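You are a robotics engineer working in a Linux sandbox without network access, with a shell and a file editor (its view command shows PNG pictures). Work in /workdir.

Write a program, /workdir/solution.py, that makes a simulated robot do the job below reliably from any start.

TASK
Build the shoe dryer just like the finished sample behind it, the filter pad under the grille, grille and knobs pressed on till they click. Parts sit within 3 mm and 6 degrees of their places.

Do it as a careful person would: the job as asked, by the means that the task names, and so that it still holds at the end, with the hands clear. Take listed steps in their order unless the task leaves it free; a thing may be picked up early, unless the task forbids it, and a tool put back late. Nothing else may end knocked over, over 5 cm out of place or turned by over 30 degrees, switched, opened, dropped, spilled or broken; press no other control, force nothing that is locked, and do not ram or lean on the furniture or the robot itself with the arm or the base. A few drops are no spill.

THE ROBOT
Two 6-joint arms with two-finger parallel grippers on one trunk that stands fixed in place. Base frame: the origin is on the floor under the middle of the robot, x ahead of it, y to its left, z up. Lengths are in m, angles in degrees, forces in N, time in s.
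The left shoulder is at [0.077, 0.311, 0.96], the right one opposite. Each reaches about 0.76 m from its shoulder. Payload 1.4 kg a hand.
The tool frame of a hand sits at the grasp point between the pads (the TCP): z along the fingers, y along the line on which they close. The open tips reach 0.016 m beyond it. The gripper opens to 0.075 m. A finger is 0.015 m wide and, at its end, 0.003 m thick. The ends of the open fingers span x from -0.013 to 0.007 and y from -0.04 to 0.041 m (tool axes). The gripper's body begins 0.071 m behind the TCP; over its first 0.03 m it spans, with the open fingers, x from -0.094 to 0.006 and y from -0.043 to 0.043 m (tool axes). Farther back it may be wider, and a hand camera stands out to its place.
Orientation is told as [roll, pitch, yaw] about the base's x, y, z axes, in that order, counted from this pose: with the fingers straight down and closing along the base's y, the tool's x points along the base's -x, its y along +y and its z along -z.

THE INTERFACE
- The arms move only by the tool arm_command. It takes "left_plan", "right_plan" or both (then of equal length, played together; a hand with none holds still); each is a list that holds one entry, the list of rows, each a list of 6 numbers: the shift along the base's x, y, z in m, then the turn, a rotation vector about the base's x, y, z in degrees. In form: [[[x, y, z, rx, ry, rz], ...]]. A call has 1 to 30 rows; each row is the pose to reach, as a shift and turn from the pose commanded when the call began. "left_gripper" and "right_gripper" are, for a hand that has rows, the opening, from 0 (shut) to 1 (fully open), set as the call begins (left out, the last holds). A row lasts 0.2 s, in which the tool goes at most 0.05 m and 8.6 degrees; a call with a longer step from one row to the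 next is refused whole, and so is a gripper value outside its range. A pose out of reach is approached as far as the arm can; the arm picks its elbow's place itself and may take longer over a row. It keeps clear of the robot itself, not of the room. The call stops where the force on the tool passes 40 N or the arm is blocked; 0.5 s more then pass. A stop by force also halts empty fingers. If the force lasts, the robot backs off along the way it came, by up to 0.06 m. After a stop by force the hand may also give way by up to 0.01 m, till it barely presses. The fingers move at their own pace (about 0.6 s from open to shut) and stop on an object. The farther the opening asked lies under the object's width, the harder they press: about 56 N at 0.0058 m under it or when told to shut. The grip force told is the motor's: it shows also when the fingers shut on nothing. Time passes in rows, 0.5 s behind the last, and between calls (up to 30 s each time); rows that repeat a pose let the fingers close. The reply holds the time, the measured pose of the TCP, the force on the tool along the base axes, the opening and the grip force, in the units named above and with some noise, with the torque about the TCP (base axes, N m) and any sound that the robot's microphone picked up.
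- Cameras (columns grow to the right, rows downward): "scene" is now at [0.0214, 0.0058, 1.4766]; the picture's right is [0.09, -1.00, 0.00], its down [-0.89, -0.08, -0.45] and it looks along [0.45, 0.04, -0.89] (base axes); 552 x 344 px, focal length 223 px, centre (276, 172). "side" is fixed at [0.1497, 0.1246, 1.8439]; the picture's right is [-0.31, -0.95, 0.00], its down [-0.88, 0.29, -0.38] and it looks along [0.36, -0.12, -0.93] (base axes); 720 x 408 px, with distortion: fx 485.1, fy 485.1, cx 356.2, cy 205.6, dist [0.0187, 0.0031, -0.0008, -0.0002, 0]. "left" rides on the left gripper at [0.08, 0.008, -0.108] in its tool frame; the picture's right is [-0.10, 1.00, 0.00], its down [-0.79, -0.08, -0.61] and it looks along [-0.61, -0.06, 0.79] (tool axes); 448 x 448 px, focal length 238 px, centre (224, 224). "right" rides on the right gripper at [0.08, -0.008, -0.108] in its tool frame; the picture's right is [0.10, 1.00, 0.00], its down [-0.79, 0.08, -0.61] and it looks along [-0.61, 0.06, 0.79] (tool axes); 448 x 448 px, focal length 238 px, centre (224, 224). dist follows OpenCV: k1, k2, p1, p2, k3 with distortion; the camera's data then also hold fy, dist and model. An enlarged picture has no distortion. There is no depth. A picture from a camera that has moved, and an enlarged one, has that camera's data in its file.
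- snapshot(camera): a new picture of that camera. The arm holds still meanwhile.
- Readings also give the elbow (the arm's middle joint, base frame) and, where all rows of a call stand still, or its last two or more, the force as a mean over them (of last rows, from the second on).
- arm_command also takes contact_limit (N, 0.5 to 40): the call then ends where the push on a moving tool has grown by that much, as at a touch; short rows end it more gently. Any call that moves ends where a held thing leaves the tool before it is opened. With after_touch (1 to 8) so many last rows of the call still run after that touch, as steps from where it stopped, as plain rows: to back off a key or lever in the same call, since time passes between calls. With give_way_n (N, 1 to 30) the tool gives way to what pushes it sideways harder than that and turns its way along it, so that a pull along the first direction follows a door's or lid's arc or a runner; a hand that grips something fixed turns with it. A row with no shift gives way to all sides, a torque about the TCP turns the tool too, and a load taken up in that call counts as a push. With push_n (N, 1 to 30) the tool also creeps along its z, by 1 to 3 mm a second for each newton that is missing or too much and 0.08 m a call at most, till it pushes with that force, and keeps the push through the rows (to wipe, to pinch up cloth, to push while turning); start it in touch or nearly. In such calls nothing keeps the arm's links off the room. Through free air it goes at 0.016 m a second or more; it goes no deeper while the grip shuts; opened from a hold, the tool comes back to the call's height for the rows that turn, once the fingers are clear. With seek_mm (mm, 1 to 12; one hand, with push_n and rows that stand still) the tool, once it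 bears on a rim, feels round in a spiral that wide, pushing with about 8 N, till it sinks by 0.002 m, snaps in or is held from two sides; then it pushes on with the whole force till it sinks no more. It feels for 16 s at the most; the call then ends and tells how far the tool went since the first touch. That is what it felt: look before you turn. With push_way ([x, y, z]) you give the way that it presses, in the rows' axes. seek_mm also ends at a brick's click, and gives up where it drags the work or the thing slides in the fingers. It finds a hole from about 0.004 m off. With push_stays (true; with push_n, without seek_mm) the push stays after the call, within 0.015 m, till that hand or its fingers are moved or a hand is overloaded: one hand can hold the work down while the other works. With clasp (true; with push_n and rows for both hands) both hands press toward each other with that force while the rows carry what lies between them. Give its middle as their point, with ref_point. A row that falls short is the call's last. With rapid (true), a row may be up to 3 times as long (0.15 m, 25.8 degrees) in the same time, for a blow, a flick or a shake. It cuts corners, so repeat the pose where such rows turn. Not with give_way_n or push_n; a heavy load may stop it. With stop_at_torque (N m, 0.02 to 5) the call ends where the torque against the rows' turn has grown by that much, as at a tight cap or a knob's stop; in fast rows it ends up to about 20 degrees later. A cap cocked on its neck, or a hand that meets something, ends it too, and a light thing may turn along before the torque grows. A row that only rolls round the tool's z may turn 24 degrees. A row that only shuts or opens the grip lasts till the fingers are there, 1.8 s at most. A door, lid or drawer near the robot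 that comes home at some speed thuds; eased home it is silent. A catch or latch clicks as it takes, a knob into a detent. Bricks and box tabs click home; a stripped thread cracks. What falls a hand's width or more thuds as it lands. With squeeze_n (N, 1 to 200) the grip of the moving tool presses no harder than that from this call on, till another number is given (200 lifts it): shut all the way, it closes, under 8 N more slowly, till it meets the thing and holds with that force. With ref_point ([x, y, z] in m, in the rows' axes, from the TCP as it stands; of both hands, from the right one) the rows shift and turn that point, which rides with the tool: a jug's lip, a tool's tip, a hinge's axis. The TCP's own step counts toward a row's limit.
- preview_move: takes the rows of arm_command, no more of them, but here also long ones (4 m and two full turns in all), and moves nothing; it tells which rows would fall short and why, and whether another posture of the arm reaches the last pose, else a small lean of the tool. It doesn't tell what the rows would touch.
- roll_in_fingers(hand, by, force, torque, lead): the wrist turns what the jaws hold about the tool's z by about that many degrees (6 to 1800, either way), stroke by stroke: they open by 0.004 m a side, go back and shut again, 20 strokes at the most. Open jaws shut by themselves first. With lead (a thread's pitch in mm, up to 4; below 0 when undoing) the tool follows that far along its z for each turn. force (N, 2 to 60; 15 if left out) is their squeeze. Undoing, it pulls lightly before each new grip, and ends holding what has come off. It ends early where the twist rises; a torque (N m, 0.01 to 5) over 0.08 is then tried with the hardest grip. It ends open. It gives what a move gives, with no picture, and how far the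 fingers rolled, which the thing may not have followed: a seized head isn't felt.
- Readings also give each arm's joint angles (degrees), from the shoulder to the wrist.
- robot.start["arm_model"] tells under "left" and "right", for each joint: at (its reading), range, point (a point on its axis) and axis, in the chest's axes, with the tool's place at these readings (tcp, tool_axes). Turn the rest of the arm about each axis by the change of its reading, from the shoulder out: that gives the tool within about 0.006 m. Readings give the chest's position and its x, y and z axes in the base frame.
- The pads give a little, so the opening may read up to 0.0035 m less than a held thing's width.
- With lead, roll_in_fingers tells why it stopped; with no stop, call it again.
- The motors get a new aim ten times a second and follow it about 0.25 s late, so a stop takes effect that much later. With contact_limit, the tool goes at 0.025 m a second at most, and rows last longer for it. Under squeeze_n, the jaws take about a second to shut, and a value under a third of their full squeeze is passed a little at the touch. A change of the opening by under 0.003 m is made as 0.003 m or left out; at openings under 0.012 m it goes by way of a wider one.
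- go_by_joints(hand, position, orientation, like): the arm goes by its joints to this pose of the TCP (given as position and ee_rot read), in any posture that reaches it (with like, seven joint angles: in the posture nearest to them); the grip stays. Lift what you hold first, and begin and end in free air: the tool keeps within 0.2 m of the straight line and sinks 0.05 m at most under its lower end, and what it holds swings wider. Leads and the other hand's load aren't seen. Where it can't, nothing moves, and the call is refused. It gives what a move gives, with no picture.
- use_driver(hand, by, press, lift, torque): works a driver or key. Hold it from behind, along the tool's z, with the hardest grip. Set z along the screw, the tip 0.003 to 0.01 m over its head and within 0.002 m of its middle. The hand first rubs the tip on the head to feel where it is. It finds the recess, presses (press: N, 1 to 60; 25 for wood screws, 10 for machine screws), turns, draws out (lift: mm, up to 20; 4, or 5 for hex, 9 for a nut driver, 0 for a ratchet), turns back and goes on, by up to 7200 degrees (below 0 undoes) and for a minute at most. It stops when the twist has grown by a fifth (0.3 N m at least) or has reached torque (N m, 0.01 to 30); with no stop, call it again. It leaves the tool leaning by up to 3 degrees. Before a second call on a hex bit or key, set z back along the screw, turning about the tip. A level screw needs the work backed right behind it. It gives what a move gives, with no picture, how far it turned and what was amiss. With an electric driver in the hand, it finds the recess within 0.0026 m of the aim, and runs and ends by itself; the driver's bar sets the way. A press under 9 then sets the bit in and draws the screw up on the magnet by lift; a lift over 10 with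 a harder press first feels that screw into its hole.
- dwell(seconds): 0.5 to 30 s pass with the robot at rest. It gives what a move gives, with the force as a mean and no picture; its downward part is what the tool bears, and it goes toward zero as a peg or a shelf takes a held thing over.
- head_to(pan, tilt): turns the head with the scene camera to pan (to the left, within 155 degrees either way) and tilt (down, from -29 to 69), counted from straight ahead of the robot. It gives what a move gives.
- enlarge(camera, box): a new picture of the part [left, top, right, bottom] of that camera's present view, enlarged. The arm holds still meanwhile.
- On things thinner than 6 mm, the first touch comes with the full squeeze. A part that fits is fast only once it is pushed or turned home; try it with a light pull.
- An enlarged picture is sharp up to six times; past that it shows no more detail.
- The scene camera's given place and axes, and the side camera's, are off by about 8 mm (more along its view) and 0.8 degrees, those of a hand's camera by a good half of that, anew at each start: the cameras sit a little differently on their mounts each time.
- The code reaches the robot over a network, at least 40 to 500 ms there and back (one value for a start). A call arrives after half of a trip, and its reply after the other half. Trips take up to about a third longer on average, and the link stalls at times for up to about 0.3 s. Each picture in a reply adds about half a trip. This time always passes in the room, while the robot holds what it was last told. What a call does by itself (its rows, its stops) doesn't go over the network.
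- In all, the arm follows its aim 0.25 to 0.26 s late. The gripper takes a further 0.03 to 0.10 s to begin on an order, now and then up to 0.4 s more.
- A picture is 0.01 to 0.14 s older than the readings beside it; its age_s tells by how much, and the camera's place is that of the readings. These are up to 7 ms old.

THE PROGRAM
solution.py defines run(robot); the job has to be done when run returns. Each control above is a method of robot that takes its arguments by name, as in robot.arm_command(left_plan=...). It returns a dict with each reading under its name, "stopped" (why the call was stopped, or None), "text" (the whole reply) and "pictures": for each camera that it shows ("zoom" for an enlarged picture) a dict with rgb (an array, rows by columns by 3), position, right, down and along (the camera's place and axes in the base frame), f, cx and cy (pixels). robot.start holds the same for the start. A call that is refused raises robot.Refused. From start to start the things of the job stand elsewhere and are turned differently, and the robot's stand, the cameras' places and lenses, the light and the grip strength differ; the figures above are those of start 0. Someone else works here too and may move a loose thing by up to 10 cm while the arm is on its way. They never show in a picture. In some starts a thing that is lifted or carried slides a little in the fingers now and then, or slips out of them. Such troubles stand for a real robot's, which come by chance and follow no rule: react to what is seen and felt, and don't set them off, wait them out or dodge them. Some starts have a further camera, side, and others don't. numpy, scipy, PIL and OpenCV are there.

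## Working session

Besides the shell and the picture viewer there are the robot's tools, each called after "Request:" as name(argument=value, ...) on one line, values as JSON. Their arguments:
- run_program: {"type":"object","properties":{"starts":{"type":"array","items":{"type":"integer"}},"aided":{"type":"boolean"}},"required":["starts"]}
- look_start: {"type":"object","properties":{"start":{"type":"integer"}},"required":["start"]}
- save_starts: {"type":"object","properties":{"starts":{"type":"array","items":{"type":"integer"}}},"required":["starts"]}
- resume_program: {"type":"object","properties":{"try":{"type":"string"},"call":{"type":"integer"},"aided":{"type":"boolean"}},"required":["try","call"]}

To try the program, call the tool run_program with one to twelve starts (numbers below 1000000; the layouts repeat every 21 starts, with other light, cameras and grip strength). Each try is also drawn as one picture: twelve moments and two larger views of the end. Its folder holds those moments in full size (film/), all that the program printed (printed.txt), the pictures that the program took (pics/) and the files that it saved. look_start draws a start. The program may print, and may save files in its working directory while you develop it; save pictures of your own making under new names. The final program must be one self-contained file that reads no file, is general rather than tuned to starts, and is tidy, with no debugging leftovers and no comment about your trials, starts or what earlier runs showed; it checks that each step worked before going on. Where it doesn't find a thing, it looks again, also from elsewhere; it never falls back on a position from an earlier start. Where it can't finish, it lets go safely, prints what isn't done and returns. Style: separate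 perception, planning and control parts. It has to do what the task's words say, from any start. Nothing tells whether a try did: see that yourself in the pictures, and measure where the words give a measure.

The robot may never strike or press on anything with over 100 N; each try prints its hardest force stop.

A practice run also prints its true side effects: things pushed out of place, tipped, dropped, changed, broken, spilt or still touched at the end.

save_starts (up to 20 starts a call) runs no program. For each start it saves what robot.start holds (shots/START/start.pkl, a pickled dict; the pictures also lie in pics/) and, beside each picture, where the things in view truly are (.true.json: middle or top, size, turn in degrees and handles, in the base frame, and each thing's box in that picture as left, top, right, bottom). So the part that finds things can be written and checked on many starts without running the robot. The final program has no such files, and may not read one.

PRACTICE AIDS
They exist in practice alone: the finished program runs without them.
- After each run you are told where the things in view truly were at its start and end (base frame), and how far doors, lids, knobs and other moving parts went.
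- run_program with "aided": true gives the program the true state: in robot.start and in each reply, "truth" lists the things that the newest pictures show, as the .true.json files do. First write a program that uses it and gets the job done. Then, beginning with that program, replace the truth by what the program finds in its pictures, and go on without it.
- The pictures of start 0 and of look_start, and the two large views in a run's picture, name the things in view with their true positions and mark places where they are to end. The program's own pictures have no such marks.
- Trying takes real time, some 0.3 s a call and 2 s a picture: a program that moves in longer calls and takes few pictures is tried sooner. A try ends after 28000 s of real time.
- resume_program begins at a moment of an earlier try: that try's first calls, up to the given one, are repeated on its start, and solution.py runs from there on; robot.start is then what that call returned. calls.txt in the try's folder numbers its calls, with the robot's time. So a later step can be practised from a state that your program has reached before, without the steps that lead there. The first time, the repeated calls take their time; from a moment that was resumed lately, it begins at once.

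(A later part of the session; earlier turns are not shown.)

```bash
cd /workdir && cat src/h_control.py
```

```text
# ======================================================================================================
# Control
# ======================================================================================================


class Setback(Exception):
    """A step didn't work out. The builder looks at the table anew and goes on from there."""


class Arm:
    """Moves one arm to true poses."""

    def __init__(self, link, hand, model):
        self.link, self.hand, self.model = link, hand, model
        self.clicked = False
        self.start_over()

    def start_over(self):
        self.command, self.q = self.link.tool(self.hand), self.link.joints(self.hand)
        self.lags = []   # by how much the joints have stayed behind their commands hereabouts

    @property
    def aim(self):
        return self.model.tool(self.q)

    @property
    def tool(self):
        return self.model.tool(self.link.joints(self.hand))

    @property
    def opening(self):
        return self.link.opening(self.hand)

    @property
    def push(self):
        return self.link.reply[self.hand + "_ft_force"][2]

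    def efforts(self, qs, pace, degrees):
        """How many rows each step between joint angles takes, at a pace and a turn per row.

        A nearly stretched arm swings if its elbow moves fast, though the hand's way is short.
        """
        tools = chain(self.model.side, qs)[-1]
        turns = Rotation.from_matrix(tools[1:, :3, :3] @ tools[:-1, :3, :3].swapaxes(1, 2)).magnitude()
        bending = abs(np.diff(1 / np.maximum(qs[:, 2] - STRAIGHT, 5 * DEG)))
        ways = norm(np.diff(tools[:, :3, 3], axis=0))
        return np.max([ways / pace, turns / (degrees * DEG), bending / (0.025 * degrees)], axis=0) + 1e-9

    def send(self, qs, **options):
        self.q, lag = qs[-1], np.mean(self.lags[-4:], axis=0) if self.lags else 0
        qs = np.vstack([solve(self.model.side, self.command), self.model.within_reach(np.add(qs, lag))])
        counts = np.ceil(self.efforts(qs, 0.042, 7.5)).astype(int)
        qs = np.vstack([np.linspace(a, b, count + 1)[1:] for a, b, count in zip(qs, qs[1:], counts)])
        for poses in np.split(chain(self.model.side, qs)[-1], range(30, len(qs), 30)):
            rows = [(difference(self.command, T) / spread(1000, 1)).tolist() for T in poses]
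            try:
                reply = self.link.call("arm_command", **{self.hand + "_plan": [rows]}, **options)
            except self.link.robot.Refused as refusal:
                raise Setback(f"a move was refused ({refusal})") from refusal
            self.command = poses[-1]
            self.clicked |= bool(re.search(r"heard:.*(snap|click)", reply["text"]))
            if reply["stopped"]:
                self.start_over()
                raise Setback(f"the {self.hand} arm was stopped ({reply['stopped']})")

    def follow(self, path, pace):
        """Goes through joint angles, easing in and out, by at most `pace` a row."""
        path, rows, self.lags = np.vstack([self.q, path]), [], []
        for start, end in zip(path, path[1:]):
            effort = np.r_[0, np.cumsum(self.efforts(np.linspace(start, end, 40), pace, 6.5))]
            steps = np.r_[0.5, np.ones(int(effort[-1])), 0.5, 0.2]
            marks = np.cumsum(steps) / steps.sum() * effort[-1]
            rows.append(start + np.interp(marks, effort, np.linspace(0, 1, 40))[:, None] * (end - start))
        self.send(np.vstack(rows + [path[-1]] * 2))

    def line(self, start, end, pace):
        step = difference(start, end)
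        count = int(max(norm(step[:3]) / pace, norm(step[3:]) / (3 * DEG))) + 1
        return self.model.joints(np.array([moved(start, step * min(k / count, 1)) for k in range(1, count + 2)]))

    def glide(self, T, pace=0.008):
        """Goes to a true pose in a straight line."""
        self.send(self.line(self.aim, T, pace))

    def come_to(self, T, way, tolerance):
        """Comes to a true pose along the direction `way`, till the readings are within a tolerance in x, y and z.

        Sticking joints don't follow small corrections, so each attempt makes the same run-up, and allows for the mean
        lag of the earlier ones. The very first stops short, as the lag isn't known yet.
        """
        goal = self.model.tool(self.model.within_reach(self.model.joints(T)))
        for count in range(6):
            aim = goal if self.lags else shift(*-0.006 * way) @ goal
            start = shift(*-0.018 * way) @ aim
            self.send(np.vstack([self.line(self.aim, start, 0.01), self.line(start, aim, 0.005)]))
            if not is_near(self.link.tool(self.hand), self.command, 0.04, 12):
                raise Setback(f"the {self.hand} arm doesn't follow its command")
            self.lags.append(solve(self.model.side, self.command) - self.link.joints(self.hand))
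            if (abs(difference(self.tool, goal)[:3]) < np.multiply(tolerance, 1 + max(count - 2, 0) / 3)).all():
                return

    def press_till_click(self, sideways):
        """Presses down on what the hand bears on, harder and harder."""
        touching, per_newton = self.q, pressing(self.model.side, self.link.joints(self.hand), sideways)
        for force in range(3, 37, 3):
            if self.clicked or self.push > 33:
                break
            self.send(touching + np.minimum(force + np.arange(-2, 3), force)[:, None] * per_newton)
        self.send(np.linspace(self.q, touching, 6))

    def open(self, width):
        self.send([self.q] * 2, **{self.hand + "_gripper": float(min(width / FULL_OPENING, 1))})

    def shut(self, squeeze):
        self.send([self.q] * 6, squeeze_n=squeeze, **{self.hand + "_gripper": 0.0})


@dataclass
class Load:
    """A part in a hand."""
    arm: Arm
    kind: Kind
    hold: np.ndarray     # its pose in the tool's frame
    width: float
    planned: np.ndarray  # the hold that it was meant to have
    origin: np.ndarray   # the pose from which it was taken

    @property
    def held(self):
        return self.arm.opening > 0.6 * self.width - 0.002

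    def check(self):
        if not self.held:
            raise Setback(f"the {self.kind.name} has left the fingers")


def attempt(step, *arguments):
    """Tells whether a step went through."""
    try:
        step(*arguments)
    except Setback as setback:
        print(f"Setback: {setback}.")
        return False
    return True


class Builder:
    def __init__(self, robot):
        self.link = Link(robot)
        self.eyes = Eyes(self.link)
        self.arms = {hand: Arm(self.link, hand, model) for hand, model in self.eyes.models.items()}
        self.rests = {hand: parked(model) for hand, model in self.eyes.models.items()}
        self.working, self.load = [], None

    @property
    def scene(self):
        return self.eyes.scene

    # ---- getting about

    def obstacles(self, arm):
        other = [thing for hand in SIDES if hand != arm.hand for thing in self.eyes.arm_things(hand)]
        return Obstacles.of(self.scene, more=other)

    def travel(self, arm, q):
        if abs(q - arm.q).max() < 1.5 * DEG:
            return
        load = self.load if self.load and self.load.arm is arm else None
        body = laden(load.kind, load.hold, arm.opening) if load else hand_spheres(arm.opening)
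        path = route(arm.model, arm.q, q, body, self.obstacles(arm)) if self.scene else [arm.q, q]
        if path is None:
            raise Setback("there is no clear way for the arm")
        arm.follow(path[1:], 0.028 if load else 0.038)
        if load:
            load.check()

    def back_off(self, arm):
        if self.load and self.load.arm is arm and self.load.held:
            arm.glide(shift(z=LIFT) @ arm.aim)
        elif abs(self.rests[arm.hand] - arm.q).max() > 1.5 * DEG:
            arm.open(arm.opening + 0.008)
            arm.glide(shift(*-0.045 * approach_of(arm.aim)) @ arm.aim)

    def put_away(self):
        load = self.load
        if load and load.held:
            self.check_hold()
            place = resting_place(self.scene, load.arm.model, load.kind, load.hold, load.width, load.arm.tool)
            self.put_down(load.origin if place is None else place)
        self.load = None
        for hand, arm in self.arms.items():
            self.travel(arm, self.rests[hand])

    def park(self, troubled=False):
        """Gets both hands empty and out of the way, from whatever state they are in."""
        for _ in range(4):
            for arm in self.arms.values() if troubled else ():
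                attempt(self.back_off, arm)
            troubled = not attempt(self.put_away)
            if not troubled:
                return
        raise Setback("the arms can't get clear")

    # ---- getting to know the table

    def prepare(self):
        self.park()
        pan, tilt = self.link.reply["head pan, tilt"]
        for turn in (0, 10, -10, 35, -35, 70, -70):
            if turn:
                self.eyes.aim_head(pan + turn, tilt)
            if self.eyes.discover():
                break
        else:
            raise Setback("the base and its sample aren't in sight")
        for hand, arm in self.arms.items():
            self.rests[hand] = out_of_sight(arm.model, self.scene.work_points, self.eyes.head_pose)
        self.park()
        self.eyes.survey()
        self.park(not attempt(self.look_past_arms))
        for arm in self.arms.values():
            self.park(not attempt(self.calibrate, arm))
            if len(arm.model.sightings) >= 3:
                self.working.append(arm)
        for arm in self.working:
            arm.model.outset = arm.model.errors[9:11] - np.mean([other.model.drift for other in self.working], axis=0)
        self.park(not attempt(self.look_by_hand))
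        self.scene.spots = table_spots(self.scene)

    def calibrate(self, arm):
        views = []
        for q in viewpoints(arm.model, self.scene.base[:3, 3], self.obstacles(arm), 11):
            if len(arm.model.sightings) < 7:
                self.travel(arm, q)
                views.append(self.eyes.calibrate(arm.hand))
        if arm.model.sightings:
            self.eyes.find_fingertips(arm.hand, views)

    def look_past_arms(self):
        """Looks for missing parts where the parked arms hide the table."""
        points, eye = self.scene.work_points, self.eyes.head_pose
        for hand, arm in self.arms.items():
            behind = points[hidden_by_arm(arm.model, arm.q, points, eye)]
            if self.scene.missing() and len(behind):
                self.travel(arm, out_of_sight(arm.model, behind, eye, swings=(95, 40, 0, -30)))
                self.eyes.survey()
                self.travel(arm, self.rests[hand])

    def look_by_hand(self):
        """Looks for missing parts with the hands' cameras."""
        for x, y in itertools.product((0, -0.2, 0.2, -0.4, 0.4), (0.12, -0.1)):
            target = apply(self.scene.base, np.array([[x, y, -0.04]]))[0]
            for arm in sorted(self.working, key=lambda arm: norm(shoulder_of(arm.model.side)[:3, 3] - target))[:1]:
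                for q in viewpoints(arm.model, target, self.obstacles(arm), 2):
                    if self.scene.missing():
                        self.travel(arm, q)
                        self.eyes.search_by_hand(arm.hand)
                self.travel(arm, self.rests[arm.hand])

    def inspect(self, part):
        """Looks at a doubtful part with the head and with a hand."""
        eyes, point = self.eyes, middle_of(part.kind.shape, part.T)
        above = eyes.surroundings(eyes.head, point, part.kind)
        options = lookouts(self.scene.things([part]), [arm.model for arm in self.working], point, above.T[:3, 3],
                           [self.obstacles(arm) for arm in self.working])
        if options:
            number, q = options[(part.unseen + len(self.scene.phantoms)) % min(len(options), 3)]
            self.travel(self.working[number], q)
            eyes.examine(self.working[number].hand, part, above)
        else:
            self.scene.dismiss(part)

    # ---- handling one part

    def confirm(self, arm, part, reach):
        """Updates a part's pose from the hand's camera. Tells whether it was seen."""
        T = self.eyes.part_on_table(arm.hand, part, reach)
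        if T is not None:
            before, part.T = part.T, T
            if not is_near(T, before, 0.012, 20):
                raise Setback(f"the {part.kind.name} stands otherwise than planned")
        return T is not None

    def reach_for(self, arm, move):
        """Brings the open fingers round a part."""
        part, opening = move.part, opening_for(move.width, PICK_GAP)
        arm.open(opening)
        self.travel(arm, arm.model.joints(backed_off(part.kind, part.T, part.T @ move.grasp)))
        if not self.confirm(arm, part, 0.015):
            part.unseen, part.doubtful = part.unseen + 1, True
            if part.unseen < 3:
                raise Setback(f"the {part.kind.name} isn't where it was")

        # With little room beside the fingers, they are lined up just over the part first.
        gap = (opening - move.width) / 2
        tight = gap < 0.005
        over, way = (shift(z=0.013), -np.array(UP)) if tight else (np.eye(4), approach_of(part.T @ move.grasp))
        for count in range(5):
            arm.come_to(over @ part.T @ move.grasp, way, [min(gap / 4, 0.0015)] * 2 + [0.0018])
            self.confirm(arm, part, 0.004)
            error = difference(arm.tool, over @ part.T @ move.grasp)
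            if (abs(error[:3] @ arm.tool[:3, :3]) < np.array([0.003, gap / 2.5, 0.003]) * (1 + count / 5)).all():
                break
        else:
            raise Setback(f"the fingers don't get round the {part.kind.name}")
        if tight:
            arm.glide(inv(over) @ arm.aim, 0.004)

    def pick(self, arm, move):
        part, kind, scene = move.part, move.part.kind, self.scene
        self.reach_for(arm, move)
        hold = squared(inv(arm.tool) @ part.T, move.grasp, move.skewed)
        arm.shut(kind.squeeze)
        if not (0.4 if move.skewed else 0.7) * move.width - 0.002 < arm.opening < move.width + 0.004:
            part.doubtful = True
            arm.open(opening_for(move.width, PICK_GAP))
            raise Setback(f"the {kind.name} isn't in the fingers as planned")
        scene.remove(part)
        self.load = Load(arm, kind, hold, arm.opening, inv(move.grasp), part.T)
        arm.glide(shift(z=LIFT + scene.sunk(part)) @ arm.aim)
        self.check_hold(range(-45, 46, 9) if move.skewed else (0,))

    def check_hold(self, turns=(0,)):
        load = self.load
        load.check()
        hold = self.eyes.hold_of(load.arm.hand, load.kind, load.hold, turns)
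        if hold is not None:
            load.hold = hold

    def has_room(self, place, seating=False):
        """Tells whether the load can be brought to a place, even if it has shifted in the fingers."""
        load = self.load
        if seating and load.kind.drop:
            place = shift(z=0.002) @ place
        costs = placing_costs(self.scene, load.arm.model, load.kind, load.hold, load.width, place[None], seating)
        return is_near(inv(load.hold), inv(load.planned), 0.005, 6) or np.isfinite(costs[0])

    def need_room(self, place, seating=False):
        if not self.has_room(place, seating):
            raise Setback(f"the {self.load.kind.name} has shifted too far in the fingers")

    def put_down(self, place):
        """Stands the load about as at `place`."""
        load, arm, kind = self.load, self.load.arm, self.load.kind
        level = kind.shape.lowest(place)
        self.travel(arm, arm.model.joints(shift(z=LIFT) @ place @ inv(load.hold)))
        self.check_hold()
        as_held = arm.tool @ load.hold
        T = levelled(kind, as_held, level)
        if not (is_near(T, as_held, np.inf, 30) and self.has_room(T)):
            T = shift(z=level - kind.shape.lowest(as_held)) @ as_held
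        arm.come_to(shift(z=0.003) @ T @ inv(load.hold), -np.array(UP), [0.004, 0.004, 0.009])
        arm.glide(shift(z=T[2, 3] - (arm.tool @ load.hold)[2, 3] - 0.006) @ arm.aim, 0.004)
        part = self.release(levelled(kind, arm.tool @ load.hold, self.scene.level), PICK_GAP)
        part.doubtful = not (kind.is_upright(load.origin) and kind.is_upright(as_held))

    def release(self, T, gap):
        load, arm = self.load, self.load.arm
        part = Part(load.kind, T)
        self.scene.parts.append(part)
        self.load = None
        arm.open(opening_for(load.width + 0.001, gap))
        arm.glide(backed_off(load.kind, T, arm.aim))
        return part

    def sight(self, seat, learn=False):
        """The load's pose and the pose that it is to have in the seat."""
        load = self.load
        load.check()
        seen = self.eyes.at_seat(load.arm.hand, seat, hold=load.hold, learn=learn)
        if seen is None:
            raise Setback(f"the {load.kind.name} can't be made out in the fingers")
        T, goal, load.hold = seen
        self.need_room(goal, seating=True)
        return T, goal

    def line_up(self, seat, offset, learn):
        """Brings the load just over its seat's rim, till the cameras find it in line. Returns its height."""
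        arm, kind = self.load.arm, self.load.kind
        over = shift(*offset, kind.entry + 0.004)
        (T, goal), aims = self.sight(seat, learn), []
        for count in range(8):
            error = difference(T, over @ goal)
            error[5] *= not kind.is_round
            aim = moved(T, error) @ inv(T) @ arm.tool

            # The joints' play scatters where the load comes to rest, so aims that nearly agree are averaged.
            aims = [other for other in aims[-2:] if count > 1 and is_near(other, aim, 0.003, 1.5)] + [aim]
            aim = moved(aim, np.mean([difference(aim, other) for other in aims], axis=0))
            if arm.model.slack(arm.model.joints(aim)) < -4 * DEG:
                break
            arm.come_to(aim, -np.array(UP), [0.0005, 0.0005, 0.002])
            T, goal = self.sight(seat)
            off = difference(over @ goal, T)
            in_line = norm(off[:2]) < (0.8 + 0.25 * count) * MM and abs(off[2]) < 0.003
            if in_line and is_near(T, goal, np.inf, 1.5 + 0.3 * count, kind.is_round):
                return T[2, 3] - goal[2, 3]
        raise Setback(f"the {kind.name} can't be lined up with its seat")

    def lower(self, height, count):
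        """Lowers the load into its seat. Tells whether it went home."""
        arm, kind = self.load.arm, self.load.kind
        top, start, way = arm.aim, arm.tool[2, 3], height - kind.drop
        arm.clicked = False
        if kind.drop:
            arm.glide(shift(z=-way - 0.002) @ top, 0.004)
            return start - arm.tool[2, 3] > way - 0.004
        on_rim = max(kind.entry - (0.003 if kind.clicks else 0.007), 0.005)
        for beyond in np.arange(0.008, 0.03 if kind.clicks else 0.06, 0.012):
            stopped = not attempt(arm.glide, shift(z=-way - beyond) @ top, 0.004)
            left = way - (start - arm.tool[2, 3])
            near = left < (on_rim if kind.clicks else 0.0015)
            if near or stopped or (left > on_rim and beyond > 0.015) or arm.push > 16:
                break
        if kind.clicks and near and not stopped:
            attempt(arm.press_till_click, 0.65 + 0.15 * count)
        arm.glide(shift(z=arm.tool[2, 3] - start - 0.005) @ top, 0.015)
        return arm.clicked if kind.clicks else left < 0.0035

    def is_in(self, seat):
        """Looks whether the whole foot of a load that is to fall the rest of its way has entered its seat."""
        load = self.load
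        seen = self.eyes.at_seat(load.arm.hand, seat, hold=load.hold)
        return seen is None or np.sort(apply(seen[0], load.kind.shape.corners)[:, 2])[3] < self.scene.base[2, 3] - MM

    def insert(self, seat, place):
        load, arm, kind = self.load, self.load.arm, self.load.kind
        self.need_room(place, seating=True)
        self.travel(arm, arm.model.joints(shift(z=kind.entry + LIFT - kind.drop) @ place @ inv(load.hold)))

        # A slanting hand pushes forward as it bears on a rim, and the likeliest error is one of depth in its view.
        behind, (x, y) = -1.2 * MM * arm.aim[:2, 2], unit(arm.model.camera(arm.q)[:2, 2]) * 1.4 * MM
        for count, offset in enumerate([(0, 0), (-x, -y), (x, y), (-x, -y), (-y, x), (y, -x)]):
            height = self.line_up(seat, behind + offset, learn=count == 0)
            hover = arm.aim
            if self.lower(height, count) and (not kind.drop or self.is_in(seat)):
                break
            arm.glide(shift(z=0.015) @ hover)
        else:
            raise Setback(f"the {kind.name} doesn't go home")
        part = self.release(self.scene.home(seat, arm.tool @ load.hold), RELEASE_GAP)
        seen = self.eyes.at_seat(arm.hand, seat, part=part)
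        if seen is None and not kind.clicks:
            self.scene.remove(part)
            raise Setback(f"the {kind.name} isn't seen in its seat")
        if not (kind.clicks or is_seated(kind, *seen[:2])):
            part.T, part.doubtful = seen[0], True
            raise Setback(f"the {kind.name} doesn't sit right")
        seat.part = part

    def carry_out(self, move):
        self.pick(self.working[move.arm], move)
        if move.seat:
            self.insert(move.seat, move.place)
        else:
            kind = move.part.kind
            place = levelled(kind, move.place @ move.grasp @ self.load.hold, kind.shape.lowest(move.place))
            self.need_room(place)
            self.put_down(place)

    # ---- the whole job

    def build(self):
        self.prepare()
        scene, idle = self.scene, 0
        for _ in range(MOST_MOVES):
            if not scene.open_seats or not self.working or idle == 4:
                return
            for part in [part for part in scene.loose if part.doubtful]:
                self.park(not attempt(self.inspect, part))
            move, missing = next_move(scene, [arm.model for arm in self.working]), len(scene.missing())
            idle = 0 if move else idle + 1
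            if idle == 3:
                scene.phantoms.clear()
            if move and not attempt(self.carry_out, move):
                scene.failures.append((move.part.kind, move.part.T @ move.grasp, move.place @ move.grasp))
                self.park(troubled=True)
            self.park()
            self.eyes.survey()
            if len(scene.missing()) > (missing if move else 0):
                self.park(not (attempt(self.look_past_arms) and attempt(self.look_by_hand)))

    def finish(self, troubled):
        """Lets go of what is still held, takes the hands away and tells what isn't done."""
        if not attempt(self.park, troubled) and self.load:
            attempt(self.load.arm.open, self.load.width + 2 * PICK_GAP)
        if not self.scene:
            print("Not done: nothing is assembled.")
        elif self.scene.open_seats:
            print("Not done: " + ", ".join(seat.kind.name for seat in self.scene.open_seats) + ".")
        else:
            print("The shoe dryer is built.")


def run(robot):
    builder, built = Builder(robot), False
    try:
        built = attempt(builder.build)
    except Exception as problem:   # whatever has gone wrong, the hands have to be got clear
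        print(f"Stopping: {problem!r}.")
    builder.finish(troubled=not built)
```

```bash
cd /workdir && cat src/g_planning.py
```

```text
# ======================================================================================================
# Planning
# ======================================================================================================

PICK_GAP, RELEASE_GAP = 0.010, 0.004   # between each open finger and the part
LIFT = 0.03                            # height over the rim or the table from which a part is lowered
TIGHT, ROOMY = 0.005, 0.016            # clearances that are just enough, and comfortable
MOVE_COST = 1.0
MOST_MOVES, MOST_FAILURES = 70, 10   # in all, and for each kind of part


class Obstacles:
    """Boxes round (shape, pose, trust) triples. A well known thing may be approached closer by its trust."""

    def __init__(self, things):
        self.boxes = [(T @ shift(*(solid.min(0) + solid.max(0)) / 2), np.ptp(solid, axis=0) / 2, trust)
                      for shape, T, trust in things for solid in shape.solids]

    @classmethod
    def of(cls, scene, without=(), more=(), seated=()):
        loose = scene.loose
        parts = [(part.kind.shape, part.T, 0.003 * (part not in loose)) for part in scene.parts if part not in without]
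        parts += [(shape, T, 0.003) for shape, T in seated] + [(shape, T, 0) for shape, T in scene.sample]
        rough = [(shape, T, -0.01) for shape, T in [(TRUNK, np.eye(4)), *more]]
        return cls([(TABLE, scene.base, 0.004), (BASE, scene.base, 0.004), *parts, *rough])

    def gaps(self, spheres, far=0.06):
        """Clearance from each box (columns) of each set of spheres (rows), up to `far`."""
        middles = spheres[..., :3].mean(1)
        extents = (norm(spheres[..., :3] - middles[:, None]) + spheres[..., 3]).max(1)
        gaps = np.full((len(spheres), len(self.boxes)), far)
        for k, (T, half, trust) in enumerate(self.boxes):
            into = inv(T)
            near = np.flatnonzero(norm(np.maximum(abs(apply(into, middles)) - half, 0)) < extents + far)
            beyond = abs(apply(into, spheres[near, :, :3].reshape(-1, 3))) - half
            distance = norm(np.maximum(beyond, 0)) + np.minimum(beyond.max(1), 0)
            clearance = distance.reshape(spheres[near].shape[:2]) - spheres[near, :, 3]
            gaps[near, k] = np.minimum(clearance.min(1) + trust, far)
        return gaps


def opening_for(width, gap):
    return np.minimum(width + 2 * gap, FULL_OPENING)


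def approach_of(tool):
    """The direction in which the tool comes to a part: halfway between downward and along the fingers."""
    return unit(tool[..., :3, 2] - UP)


def backed_off(kind, T, tool):
    """The tool, withdrawn from a part at T until the fingers are well clear of it."""
    way = -approach_of(tool)
    corners = apply(T, kind.shape.corners) - (tool @ shift(z=PINCH))[..., None, :3, 3]
    length = (corners * way[..., None, :]).sum(-1).max(-1) + 0.03
    out = tool.copy()
    out[..., :3, 3] += way * length[..., None]
    return out


def grasp_costs(kind, places, models, obstacles, grasps, seating=False, useful=True):
    """How awkward it is for each arm to take or leave a part with each grasp: an array (place, arm, grasp)."""
    caution = 0.5 if grasps is kind.far_grasps else 1.0
    grasps, widths, own = grasps
    costs = np.full((len(places), len(models), len(grasps)), np.inf)
    hands = hand_spheres(opening_for(widths, RELEASE_GAP if seating else PICK_GAP))
    palms = Obstacles([(kind.shape, np.eye(4), 0.003)]).gaps(carried(grasps, hand_spheres(widths + 0.03)), ROOMY)

    # First what depends on the part's stance alone: the fingers point downward and stay above its foot.
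    stances, stance = np.unique(places[:, 2, :3].round(4), axis=0, return_inverse=True)
    spheres, ups = carried(grasps, hands), np.einsum("si,gij->sgj", stances, grasps[:, :3, :3])
    feet = (stances @ kind.shape.points.T).min(1, keepdims=True)
    above = np.array([(spheres[..., :3] @ up - spheres[..., 3]).min(1) for up in stances]) > feet - 0.012
    handy = above & (ups[..., 2] < -np.cos(76 * DEG)) & (abs(ups[..., 1]) < 0.6) & (palms.min(1) > TIGHT) & useful
    p, g = np.nonzero(handy[stance.ravel()])
    tools = (shift(z=kind.drop * seating) @ places)[p] @ grasps[g]
    keep = np.max([model.slack(model.joints(tools), caution) for model in models], axis=0) > DEG
    p, g, tools = p[keep], g[keep], tools[keep]

    gaps = obstacles.gaps(carried(tools, hands[g]), ROOMY)
    keep = gaps.min(1) > TIGHT
    p, g, tools, gaps = p[keep], g[keep], tools[keep], gaps[keep]
    lift = LIFT + (kind.entry - kind.drop) * seating
    press = 0.05 if kind.clicks and seating else 0.005
    keys = np.stack([tools, shift(z=lift) @ tools, backed_off(kind, places[p], tools), shift(z=-press) @ tools])
    slack = np.array([model.slack(model.joints(keys), caution).min(0) for model in models])
    for T in (keys[1], keys[2], (keys[0] + keys[2]) / 2):
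        gaps = np.minimum(gaps, obstacles.gaps(carried(T, hands[g]), ROOMY))
    gaps = np.c_[gaps, palms[g]]
    crowding = ((1 - gaps / ROOMY) ** 2).sum(1) * 1.5
    tilt = np.arccos(-keys[0, :, 2, 2].clip(-1, 1))
    cost = crowding + (0.5 if seating else 0.2) * (tilt / (55 * DEG)) ** 3 + own[g] / 2
    sights = np.linspace(apply(keys[2], LENS[None]), (keys[0] @ shift(z=PINCH))[:, None, :3, 3], 10, axis=1)[:, :8, 0]
    cost += 1 - obstacles.gaps(np.dstack([sights, np.zeros(sights.shape[:2])]), 0.01).min(1).clip(0) / 0.01
    if seating and kind.clicks:
        cost += (tilt / (46 * DEG)) ** 6
    for k, model in enumerate(models):
        fits = np.flatnonzero((slack[k] > DEG) & (gaps.min(1) > TIGHT))
        fits = fits[obstacles.gaps(model.link_spheres(model.joints(keys[0, fits])), ROOMY).min(1) > 2 * TIGHT]
        cramp = sum(np.maximum(1 - slack[k, fits] / (wanted * DEG), 0) ** 2 for wanted in (20, 10))
        costs[p[fits], k, g[fits]] = cost[fits] + cramp
    return costs


def table_spots(scene):
    """Places on the table among those of the loose parts, since nothing else is known of the table's extent."""
    feet = apply(inv(scene.base), np.array([middle_of(part.kind.shape, part.T) for part in scene.parts]))
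    hull = ConvexHull(np.vstack([feet[:, :2], rect(0.5, 0.3, 0)[:, :2]])).equations
    grid = np.mgrid[-0.6:0.6:0.02, -0.3:0.3:0.02].reshape(2, -1).T
    behind = (grid[:, 1] > -0.02) & (abs(grid[:, 0]) < 0.2 + grid[:, 1])
    grid = grid[((grid @ hull[:, :2].T + hull[:, 2]).max(1) < 0.005) & ~behind]
    return apply(scene.base, np.c_[grid, np.full(len(grid), -BASE_HEIGHT * MM)])


def stages(scene, part, stances, avoid, most, turns):
    """Poses at free spots of the table where a part can be left for the time being, farther from `avoid` than now."""
    spots = scene.spots
    if avoid is not None:
        spots = spots[norm((spots - avoid)[:, :2]) > max(norm((part.T[:3, 3] - avoid)[:2]) + 0.04, 0.17)]
    heights = np.array([shift(z=z) for z in (0.02, 0.07, 0.12)])
    room = Obstacles.of(scene, [part]).gaps(carried(heights, np.c_[spots, np.zeros(len(spots))]).swapaxes(0, 1), 0.12)
    room = room[:, 1:].min(1) - norm(part.kind.shape.high - part.kind.shape.middle) * 0.7
    chosen = []
    while len(chosen) < most and room.max(initial=0) > 0.025:
        chosen.append(spots[room.argmax()])
        room[norm(spots - chosen[-1]) < 0.07] = 0
    poses = [shift(*spot) @ turn @ stance for spot in chosen for turn in rot(2, turns * DEG) for stance in stances]
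    return np.reshape(poses, (-1, 4, 4))


def halts_for(scene, part, avoid):
    """Stages for a part on its way. One that has fallen may need some at which it is only half set up."""
    kind = part.kind
    if kind.is_upright(part.T):
        return stages(scene, part, kind.rests[:1], avoid, 16, np.arange(0, 360 / kind.turns, 15))
    now = kind.uprightness(part.T)
    rests = [rest for rest in kind.rests if kind.uprightness(rest) > now + 0.3 or rest is kind.rests[0]]
    halts = stages(scene, part, [*rests, kind.rest_like(part.T)], avoid, 6, np.arange(0, 360, 24))

    # A knob is so low that the hand has to stay a little above the table to turn it by a right angle.
    return shift(z=0.008 * kind.is_round) @ halts


@dataclass
class Move:
    """One arm takes a part and leaves it at `place`, which is in its seat or, without one, on the table."""
    cost: float
    part: Part = None
    arm: int = 0
    grasp: np.ndarray = None
    width: float = 0.0
    place: np.ndarray = None
    seat: Seat = None
    skewed: bool = False


def reluctance(scene, kind, tools):
    """Extra cost of tool poses like those of moves that have failed."""
    cost = np.zeros(tools.shape[:-2])
    for failed in (T for other, *ends in scene.failures if other is kind for T in ends):
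        as_slanted = tools[..., 2, :3] @ failed[2, :3] > np.cos(4 * DEG)
        alike = np.einsum("...ij,ij", tools[..., :3, :3], failed[:3, :3]) > 1 + 2 * np.cos(18 * DEG)
        cost += 0.15 * as_slanted + 0.5 * alike * (norm(tools[..., :3, 3] - failed[:3, 3]) < 0.015)
    return cost


def pick_costs(scene, models, part, obstacles, grasps):
    costs = grasp_costs(part.kind, part.T[None], models, obstacles, grasps)[0]
    return costs + reluctance(scene, part.kind, part.T @ grasps[0])


def is_remote(scene, models, part):
    """Tells whether a part is much easier to take with a far grasp than with a proper one."""
    def cost(grasps):
        return pick_costs(scene, models, part, Obstacles.of(scene, [part]), grasps).min()

    proper = cost(part.kind.grasps)
    return proper > MOVE_COST and proper > cost(part.kind.far_grasps) + MOVE_COST


def first_move(scene, models, part, seat, ignoring=(), avoid=None, skewed=False):
    """The first move of the cheapest series that takes a part to a seat or, without one, to a free spot."""
    kind, obstacles = part.kind, Obstacles.of(scene, [part, *ignoring])
    grasps = kind.far_grasps if skewed else kind.grasps
    start = pick_costs(scene, models, part, obstacles, grasps) + MOVE_COST
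    places, to_go = np.empty((0, 4, 4)), np.empty((0,) + start.shape)
    if seat:
        places = scene.base @ seat.place @ kind.twins
        to_go = grasp_costs(kind, places, models, obstacles, grasps, seating=True)
        to_go += reluctance(scene, kind, places[:, None] @ grasps[0])[:, None]
    if not np.isfinite(start).any() or (seat and not np.isfinite(to_go).any()):
        return Move(np.inf)
    seated = len(places)
    if not seat or (start + to_go).min() > start.min() + to_go.min() + MOVE_COST:
        halts, useful = halts_for(scene, part, avoid), np.isfinite(np.r_[start[None], to_go]).any((0, 1))
        if not kind.is_upright(part.T):
            useful = np.arange(len(useful)) % 2 == 0
        onward = halting = grasp_costs(kind, halts, models, obstacles, grasps, useful=useful)
        if seat:
            onward = np.full_like(halting, np.inf)
            for _ in range(3):
                held = np.concatenate([to_go, onward]).min(0)
                onward = halting + MOVE_COST + (halting + held).min((1, 2), keepdims=True)
        places, to_go = np.concatenate([places, halts]), np.concatenate([to_go, onward])
    total = start + to_go
    if not np.isfinite(total).any():
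        return Move(np.inf)
    p, arm, g = np.unravel_index(total.argmin(), total.shape)
    return Move(total.min(), part, arm, grasps[0][g], grasps[1][g], places[p], seat if p < seated else None, skewed)


def clearing_move(scene, models, part, seat=None, skewed=False, depth=2):
    """A move that takes something out of the way of a part's move."""
    def helps(removed):
        return first_move(scene, models, part, seat, ignoring=removed, skewed=skewed).part is not None

    for spot in [part.T[:3, 3]] + ([(scene.base @ seat.place)[:3, 3]] if seat else []):
        near = sorted((other for other in scene.loose if other is not part and norm(other.T[:3, 3] - spot) < 0.22),
                      key=lambda other: norm(other.T[:3, 3] - spot))
        if not (near and helps(near)):
            continue
        for other in near:
            rest = [thing for thing in near if thing is not other]
            near = rest if helps(rest) else near
        for other in near:
            move = first_move(scene, models, other, None, avoid=spot)
            if not move.part and depth > 1:
                move = clearing_move(scene, models, other, depth=depth - 1)
            if move.part:
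                return move
    return Move(np.inf)


def rescue_move(scene, models, move):
    """A move that fetches a part which the given move would wall in."""
    def cost(kind, T, obstacles, skewed):
        return grasp_costs(kind, T[None], models, obstacles, kind.far_grasps if skewed else kind.grasps).min()

    now = Obstacles.of(scene, scene.loose)
    then = Obstacles.of(scene, scene.loose, seated=[(move.part.kind.shape, move.place)])
    for part in scene.loose:
        if part is move.part or norm(part.T[:3, 3] - move.place[:3, 3]) > 0.3:
            continue
        skewed = cost(part.kind, part.T, now, False) == np.inf
        before, after = (cost(part.kind, part.T, obstacles, skewed) for obstacles in (now, then))
        if after > before + 0.6:
            rescue = first_move(scene, models, part, None, skewed=skewed)
            if rescue.part and cost(part.kind, rescue.place, then, skewed) > after - 0.3:
                continue
            rescue = rescue if rescue.part else clearing_move(scene, models, part, skewed=skewed)
            if rescue.part:
                return rescue
    return Move(np.inf)


def next_move(scene, models):
    """The next move: seats are filled in their order, as far as the parts are known and can be got at."""
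    for seat in scene.seats:
        parts = [part for part in scene.loose if part.kind is seat.kind and seat.ready]
        parts = parts if scene.failed(seat.kind) < MOST_FAILURES else []
        moves = (first_move(scene, models, part, seat) for part in parts)
        move = min(moves, key=lambda move: move.cost, default=Move(np.inf))
        for part in parts:
            move = move if move.part else clearing_move(scene, models, part, seat)
            if move.part in (None, part) and is_remote(scene, models, part):
                fetch = first_move(scene, models, part, None, skewed=True)
                move = fetch if fetch.part else move
        if move.seat:
            rescue = rescue_move(scene, models, move)
            return rescue if rescue.part else move
        if move.part:
            return move
    return None


def parked(model, outward=75, lean=-5):
    """Joint angles of an arm that is folded up and swung aside."""
    return np.array([np.clip(model.ahead / DEG + model.side * outward, -140, 140), lean, -5 - lean, 80, 0, 0]) * DEG


def hidden_by_arm(model, q, points, eye):
    things = model.things(q, FULL_OPENING)
    return np.any([hidden(apply(inv(T), points), (inv(T) @ eye)[:3, 3], shape) for shape, T in things], axis=0)


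def out_of_sight(model, points, eye, swings=(75, 95)):
    """The parked pose in which an arm hides the fewest of the points from the eye."""
    poses = [parked(model, outward, lean) for lean in (-5, 15, 30) for outward in swings]
    return min(poses, key=lambda q: hidden_by_arm(model, q, points, eye).sum())


def viewpoints(model, target, obstacles, most):
    """Joint angles, as varied as can be, from which the hand's camera sees a point from a safe distance."""
    x, y = target[:2] - shoulder_of(model.side)[:2, 3]
    for distances in ((0.24, 0.3), (0.38, 0.46)):
        stands = itertools.product(range(-60, 61, 20), (25, 40, 55), distances, (-35, 0, 35))
        cameras = [shift(*target) @ rot(2, np.arctan2(y, x) + around * DEG) @ rot(1, np.pi - slant * DEG)
                   @ shift(z=-distance) @ rot(2, (90 + roll) * DEG) @ rot(0, -12 * DEG)
                   for around, slant, distance, roll in stands]
        q = model.joints_at(np.array(cameras))
        q = q[model.slack(q) > 12 * DEG]
        spheres = np.concatenate([carried(model.tool(q), hand_spheres(FULL_OPENING)), model.link_spheres(q)], -2)
        q = q[obstacles.gaps(spheres).min(1) > 0.05]
        if len(q) >= most:
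            break
    chosen = [q[norm(q - q.mean(0)).argmin()]] if len(q) else []
    while 0 < len(chosen) < min(most, len(q)):
        chosen.append(q[norm(q[:, None] - chosen).min(1).argmax()])
    return chosen


def levelled(kind, T, level):
    """The nearest pose to T in which a part rests on a level top."""
    T = moved(T, np.r_[0, 0, 0, turn_between(T[:3, :3] @ kind.rest_like(T)[2, :3], UP)])
    return shift(z=level - kind.shape.lowest(T)) @ T


def squared(hold, grasp, skewed):
    """A part's pose in the tool's frame once the closing fingers have centred it and turned it square to them."""
    if skewed:
        return hold
    pinch = hold @ grasp @ shift(z=PINCH)
    centred = moved(pinch, np.r_[0, -pinch[1, 3], 0, turn_between(pinch[:3, 1], (0, 1, 0))])
    return centred @ inv(pinch) @ hold


def placing_costs(scene, model, kind, hold, width, places, seating=False):
    """How awkward each place is for a part that is held in this way."""
    grasp = (inv(hold)[None], np.array([width]), np.zeros(1))
    return grasp_costs(kind, places, [model], Obstacles.of(scene), grasp, seating).ravel()


def resting_place(scene, model, kind, hold, width, tool):
    """The easiest place on the table to leave a held part: at rest if possible, else just above it in any way."""
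    tilts = TOOL_DOWN @ rot(1, np.arange(-40, 61, 20) * DEG) @ hold
    for stances in (kind.rests, kind.stances(tilts[:, 2, :3], 0)):
        for lift in (0, 0.006, 0.012):
            places = shift(z=lift) @ stages(scene, Part(kind, tool @ hold), stances, None, 16, np.arange(0, 360, 15))
            costs = placing_costs(scene, model, kind, hold, width, places)
            costs += norm(places[:, :3, 3] - tool[:3, 3]) + 2 * np.array([not kind.is_upright(T) for T in places])
            if np.isfinite(costs).any():
                return places[costs.argmin()]
    return None


def lookouts(things, models, point, eye, obstacles):
    """(arm's number, joint angles) for looking at a point, best first: unhindered, and across the eye's view."""
    def merit(option):
        camera = models[option[0]].camera(option[1])[:3, 3]
        spots = point + 0.015 * directions(20)
        covered = [hidden(apply(inv(T), spots), apply(inv(T), camera[None])[0], shape) for shape, T in things]
        across_view = norm(np.cross(unit(camera - point), unit(eye - point)))
        return min(across_view, 0.6) - 2 * np.any(covered, axis=0).mean() - 2 * norm(camera - point)

    options = [(k, q) for k, model in enumerate(models) for q in viewpoints(model, point, obstacles[k], 8)]
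    return sorted(options, key=merit, reverse=True)


def laden(kind, hold, opening):
    """Spheres of a hand with a part in it."""
    skin = apply(hold, kind.shape.skin)
    return np.vstack([hand_spheres(opening), np.c_[skin, np.zeros(len(skin))]])


def way_length(model, a, b):
    tools = model.tool(np.linspace(a, b, 5))
    return norm(np.diff(tools[..., :3, 3], axis=0)).sum(0) + 0.1 * abs(a - b).max(-1)


def route(model, start, goal, body, obstacles, margins=(0.03, 0.018, 0.009, 0.002)):
    """Joint angles to pass through from start to goal. `body` is spheres in the tool's frame."""
    ends = np.array([start, goal])
    raised = [shift(z=up) @ model.tool(ends) @ shift(z=-back)
              for up in (0, 0.04, 0.09, 0.16) for back in (0, 0.05, 0.11)]
    folded = [[q[0], lean * DEG, elbow * DEG, 50 * DEG, q[4] * keep, q[5] * keep]
              for q in ends for lean, elbow in ((0, 0), (25, -35)) for keep in (0, 1)]
    vias = np.vstack([model.joints(np.concatenate(raised[1:])), folded])
    nodes = np.vstack([ends, vias[model.slack(vias) > 0]])

    def clearance(q):
        spheres = np.concatenate([carried(model.tool(q), body), model.link_spheres(q)], -2)
        return obstacles.gaps(spheres).min(1)

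    at_ends, tips = clearance(ends), model.tool(ends)[:, :3, 3]
    if at_ends[1] < -0.002:
        return None
    lengths = way_length(model, *np.broadcast_arrays(nodes[:, None], nodes[None]))
    for margin in margins:
        weights, checked = lengths + 0.02, set()
        while True:
            _, before = dijkstra(weights, indices=0, return_predecessors=True)
            if before[1] < 0:
                break
            path = [1]
            while path[0] != 0:
                path.insert(0, before[path[0]])
            for a, b in set(zip(path, path[1:])) - checked:
                q = np.linspace(nodes[a], nodes[b], int(lengths[a, b] / 0.008) + 2)
                away = norm(model.tool(q)[:, None, :3, 3] - tips)
                if (clearance(q) < np.minimum(margin, (at_ends - 0.001 + 8 * margin * away).min(1))).any():
                    weights[a, b] = np.inf
                    break
                checked.add((a, b))
            else:
                return nodes[path]
    return None
```

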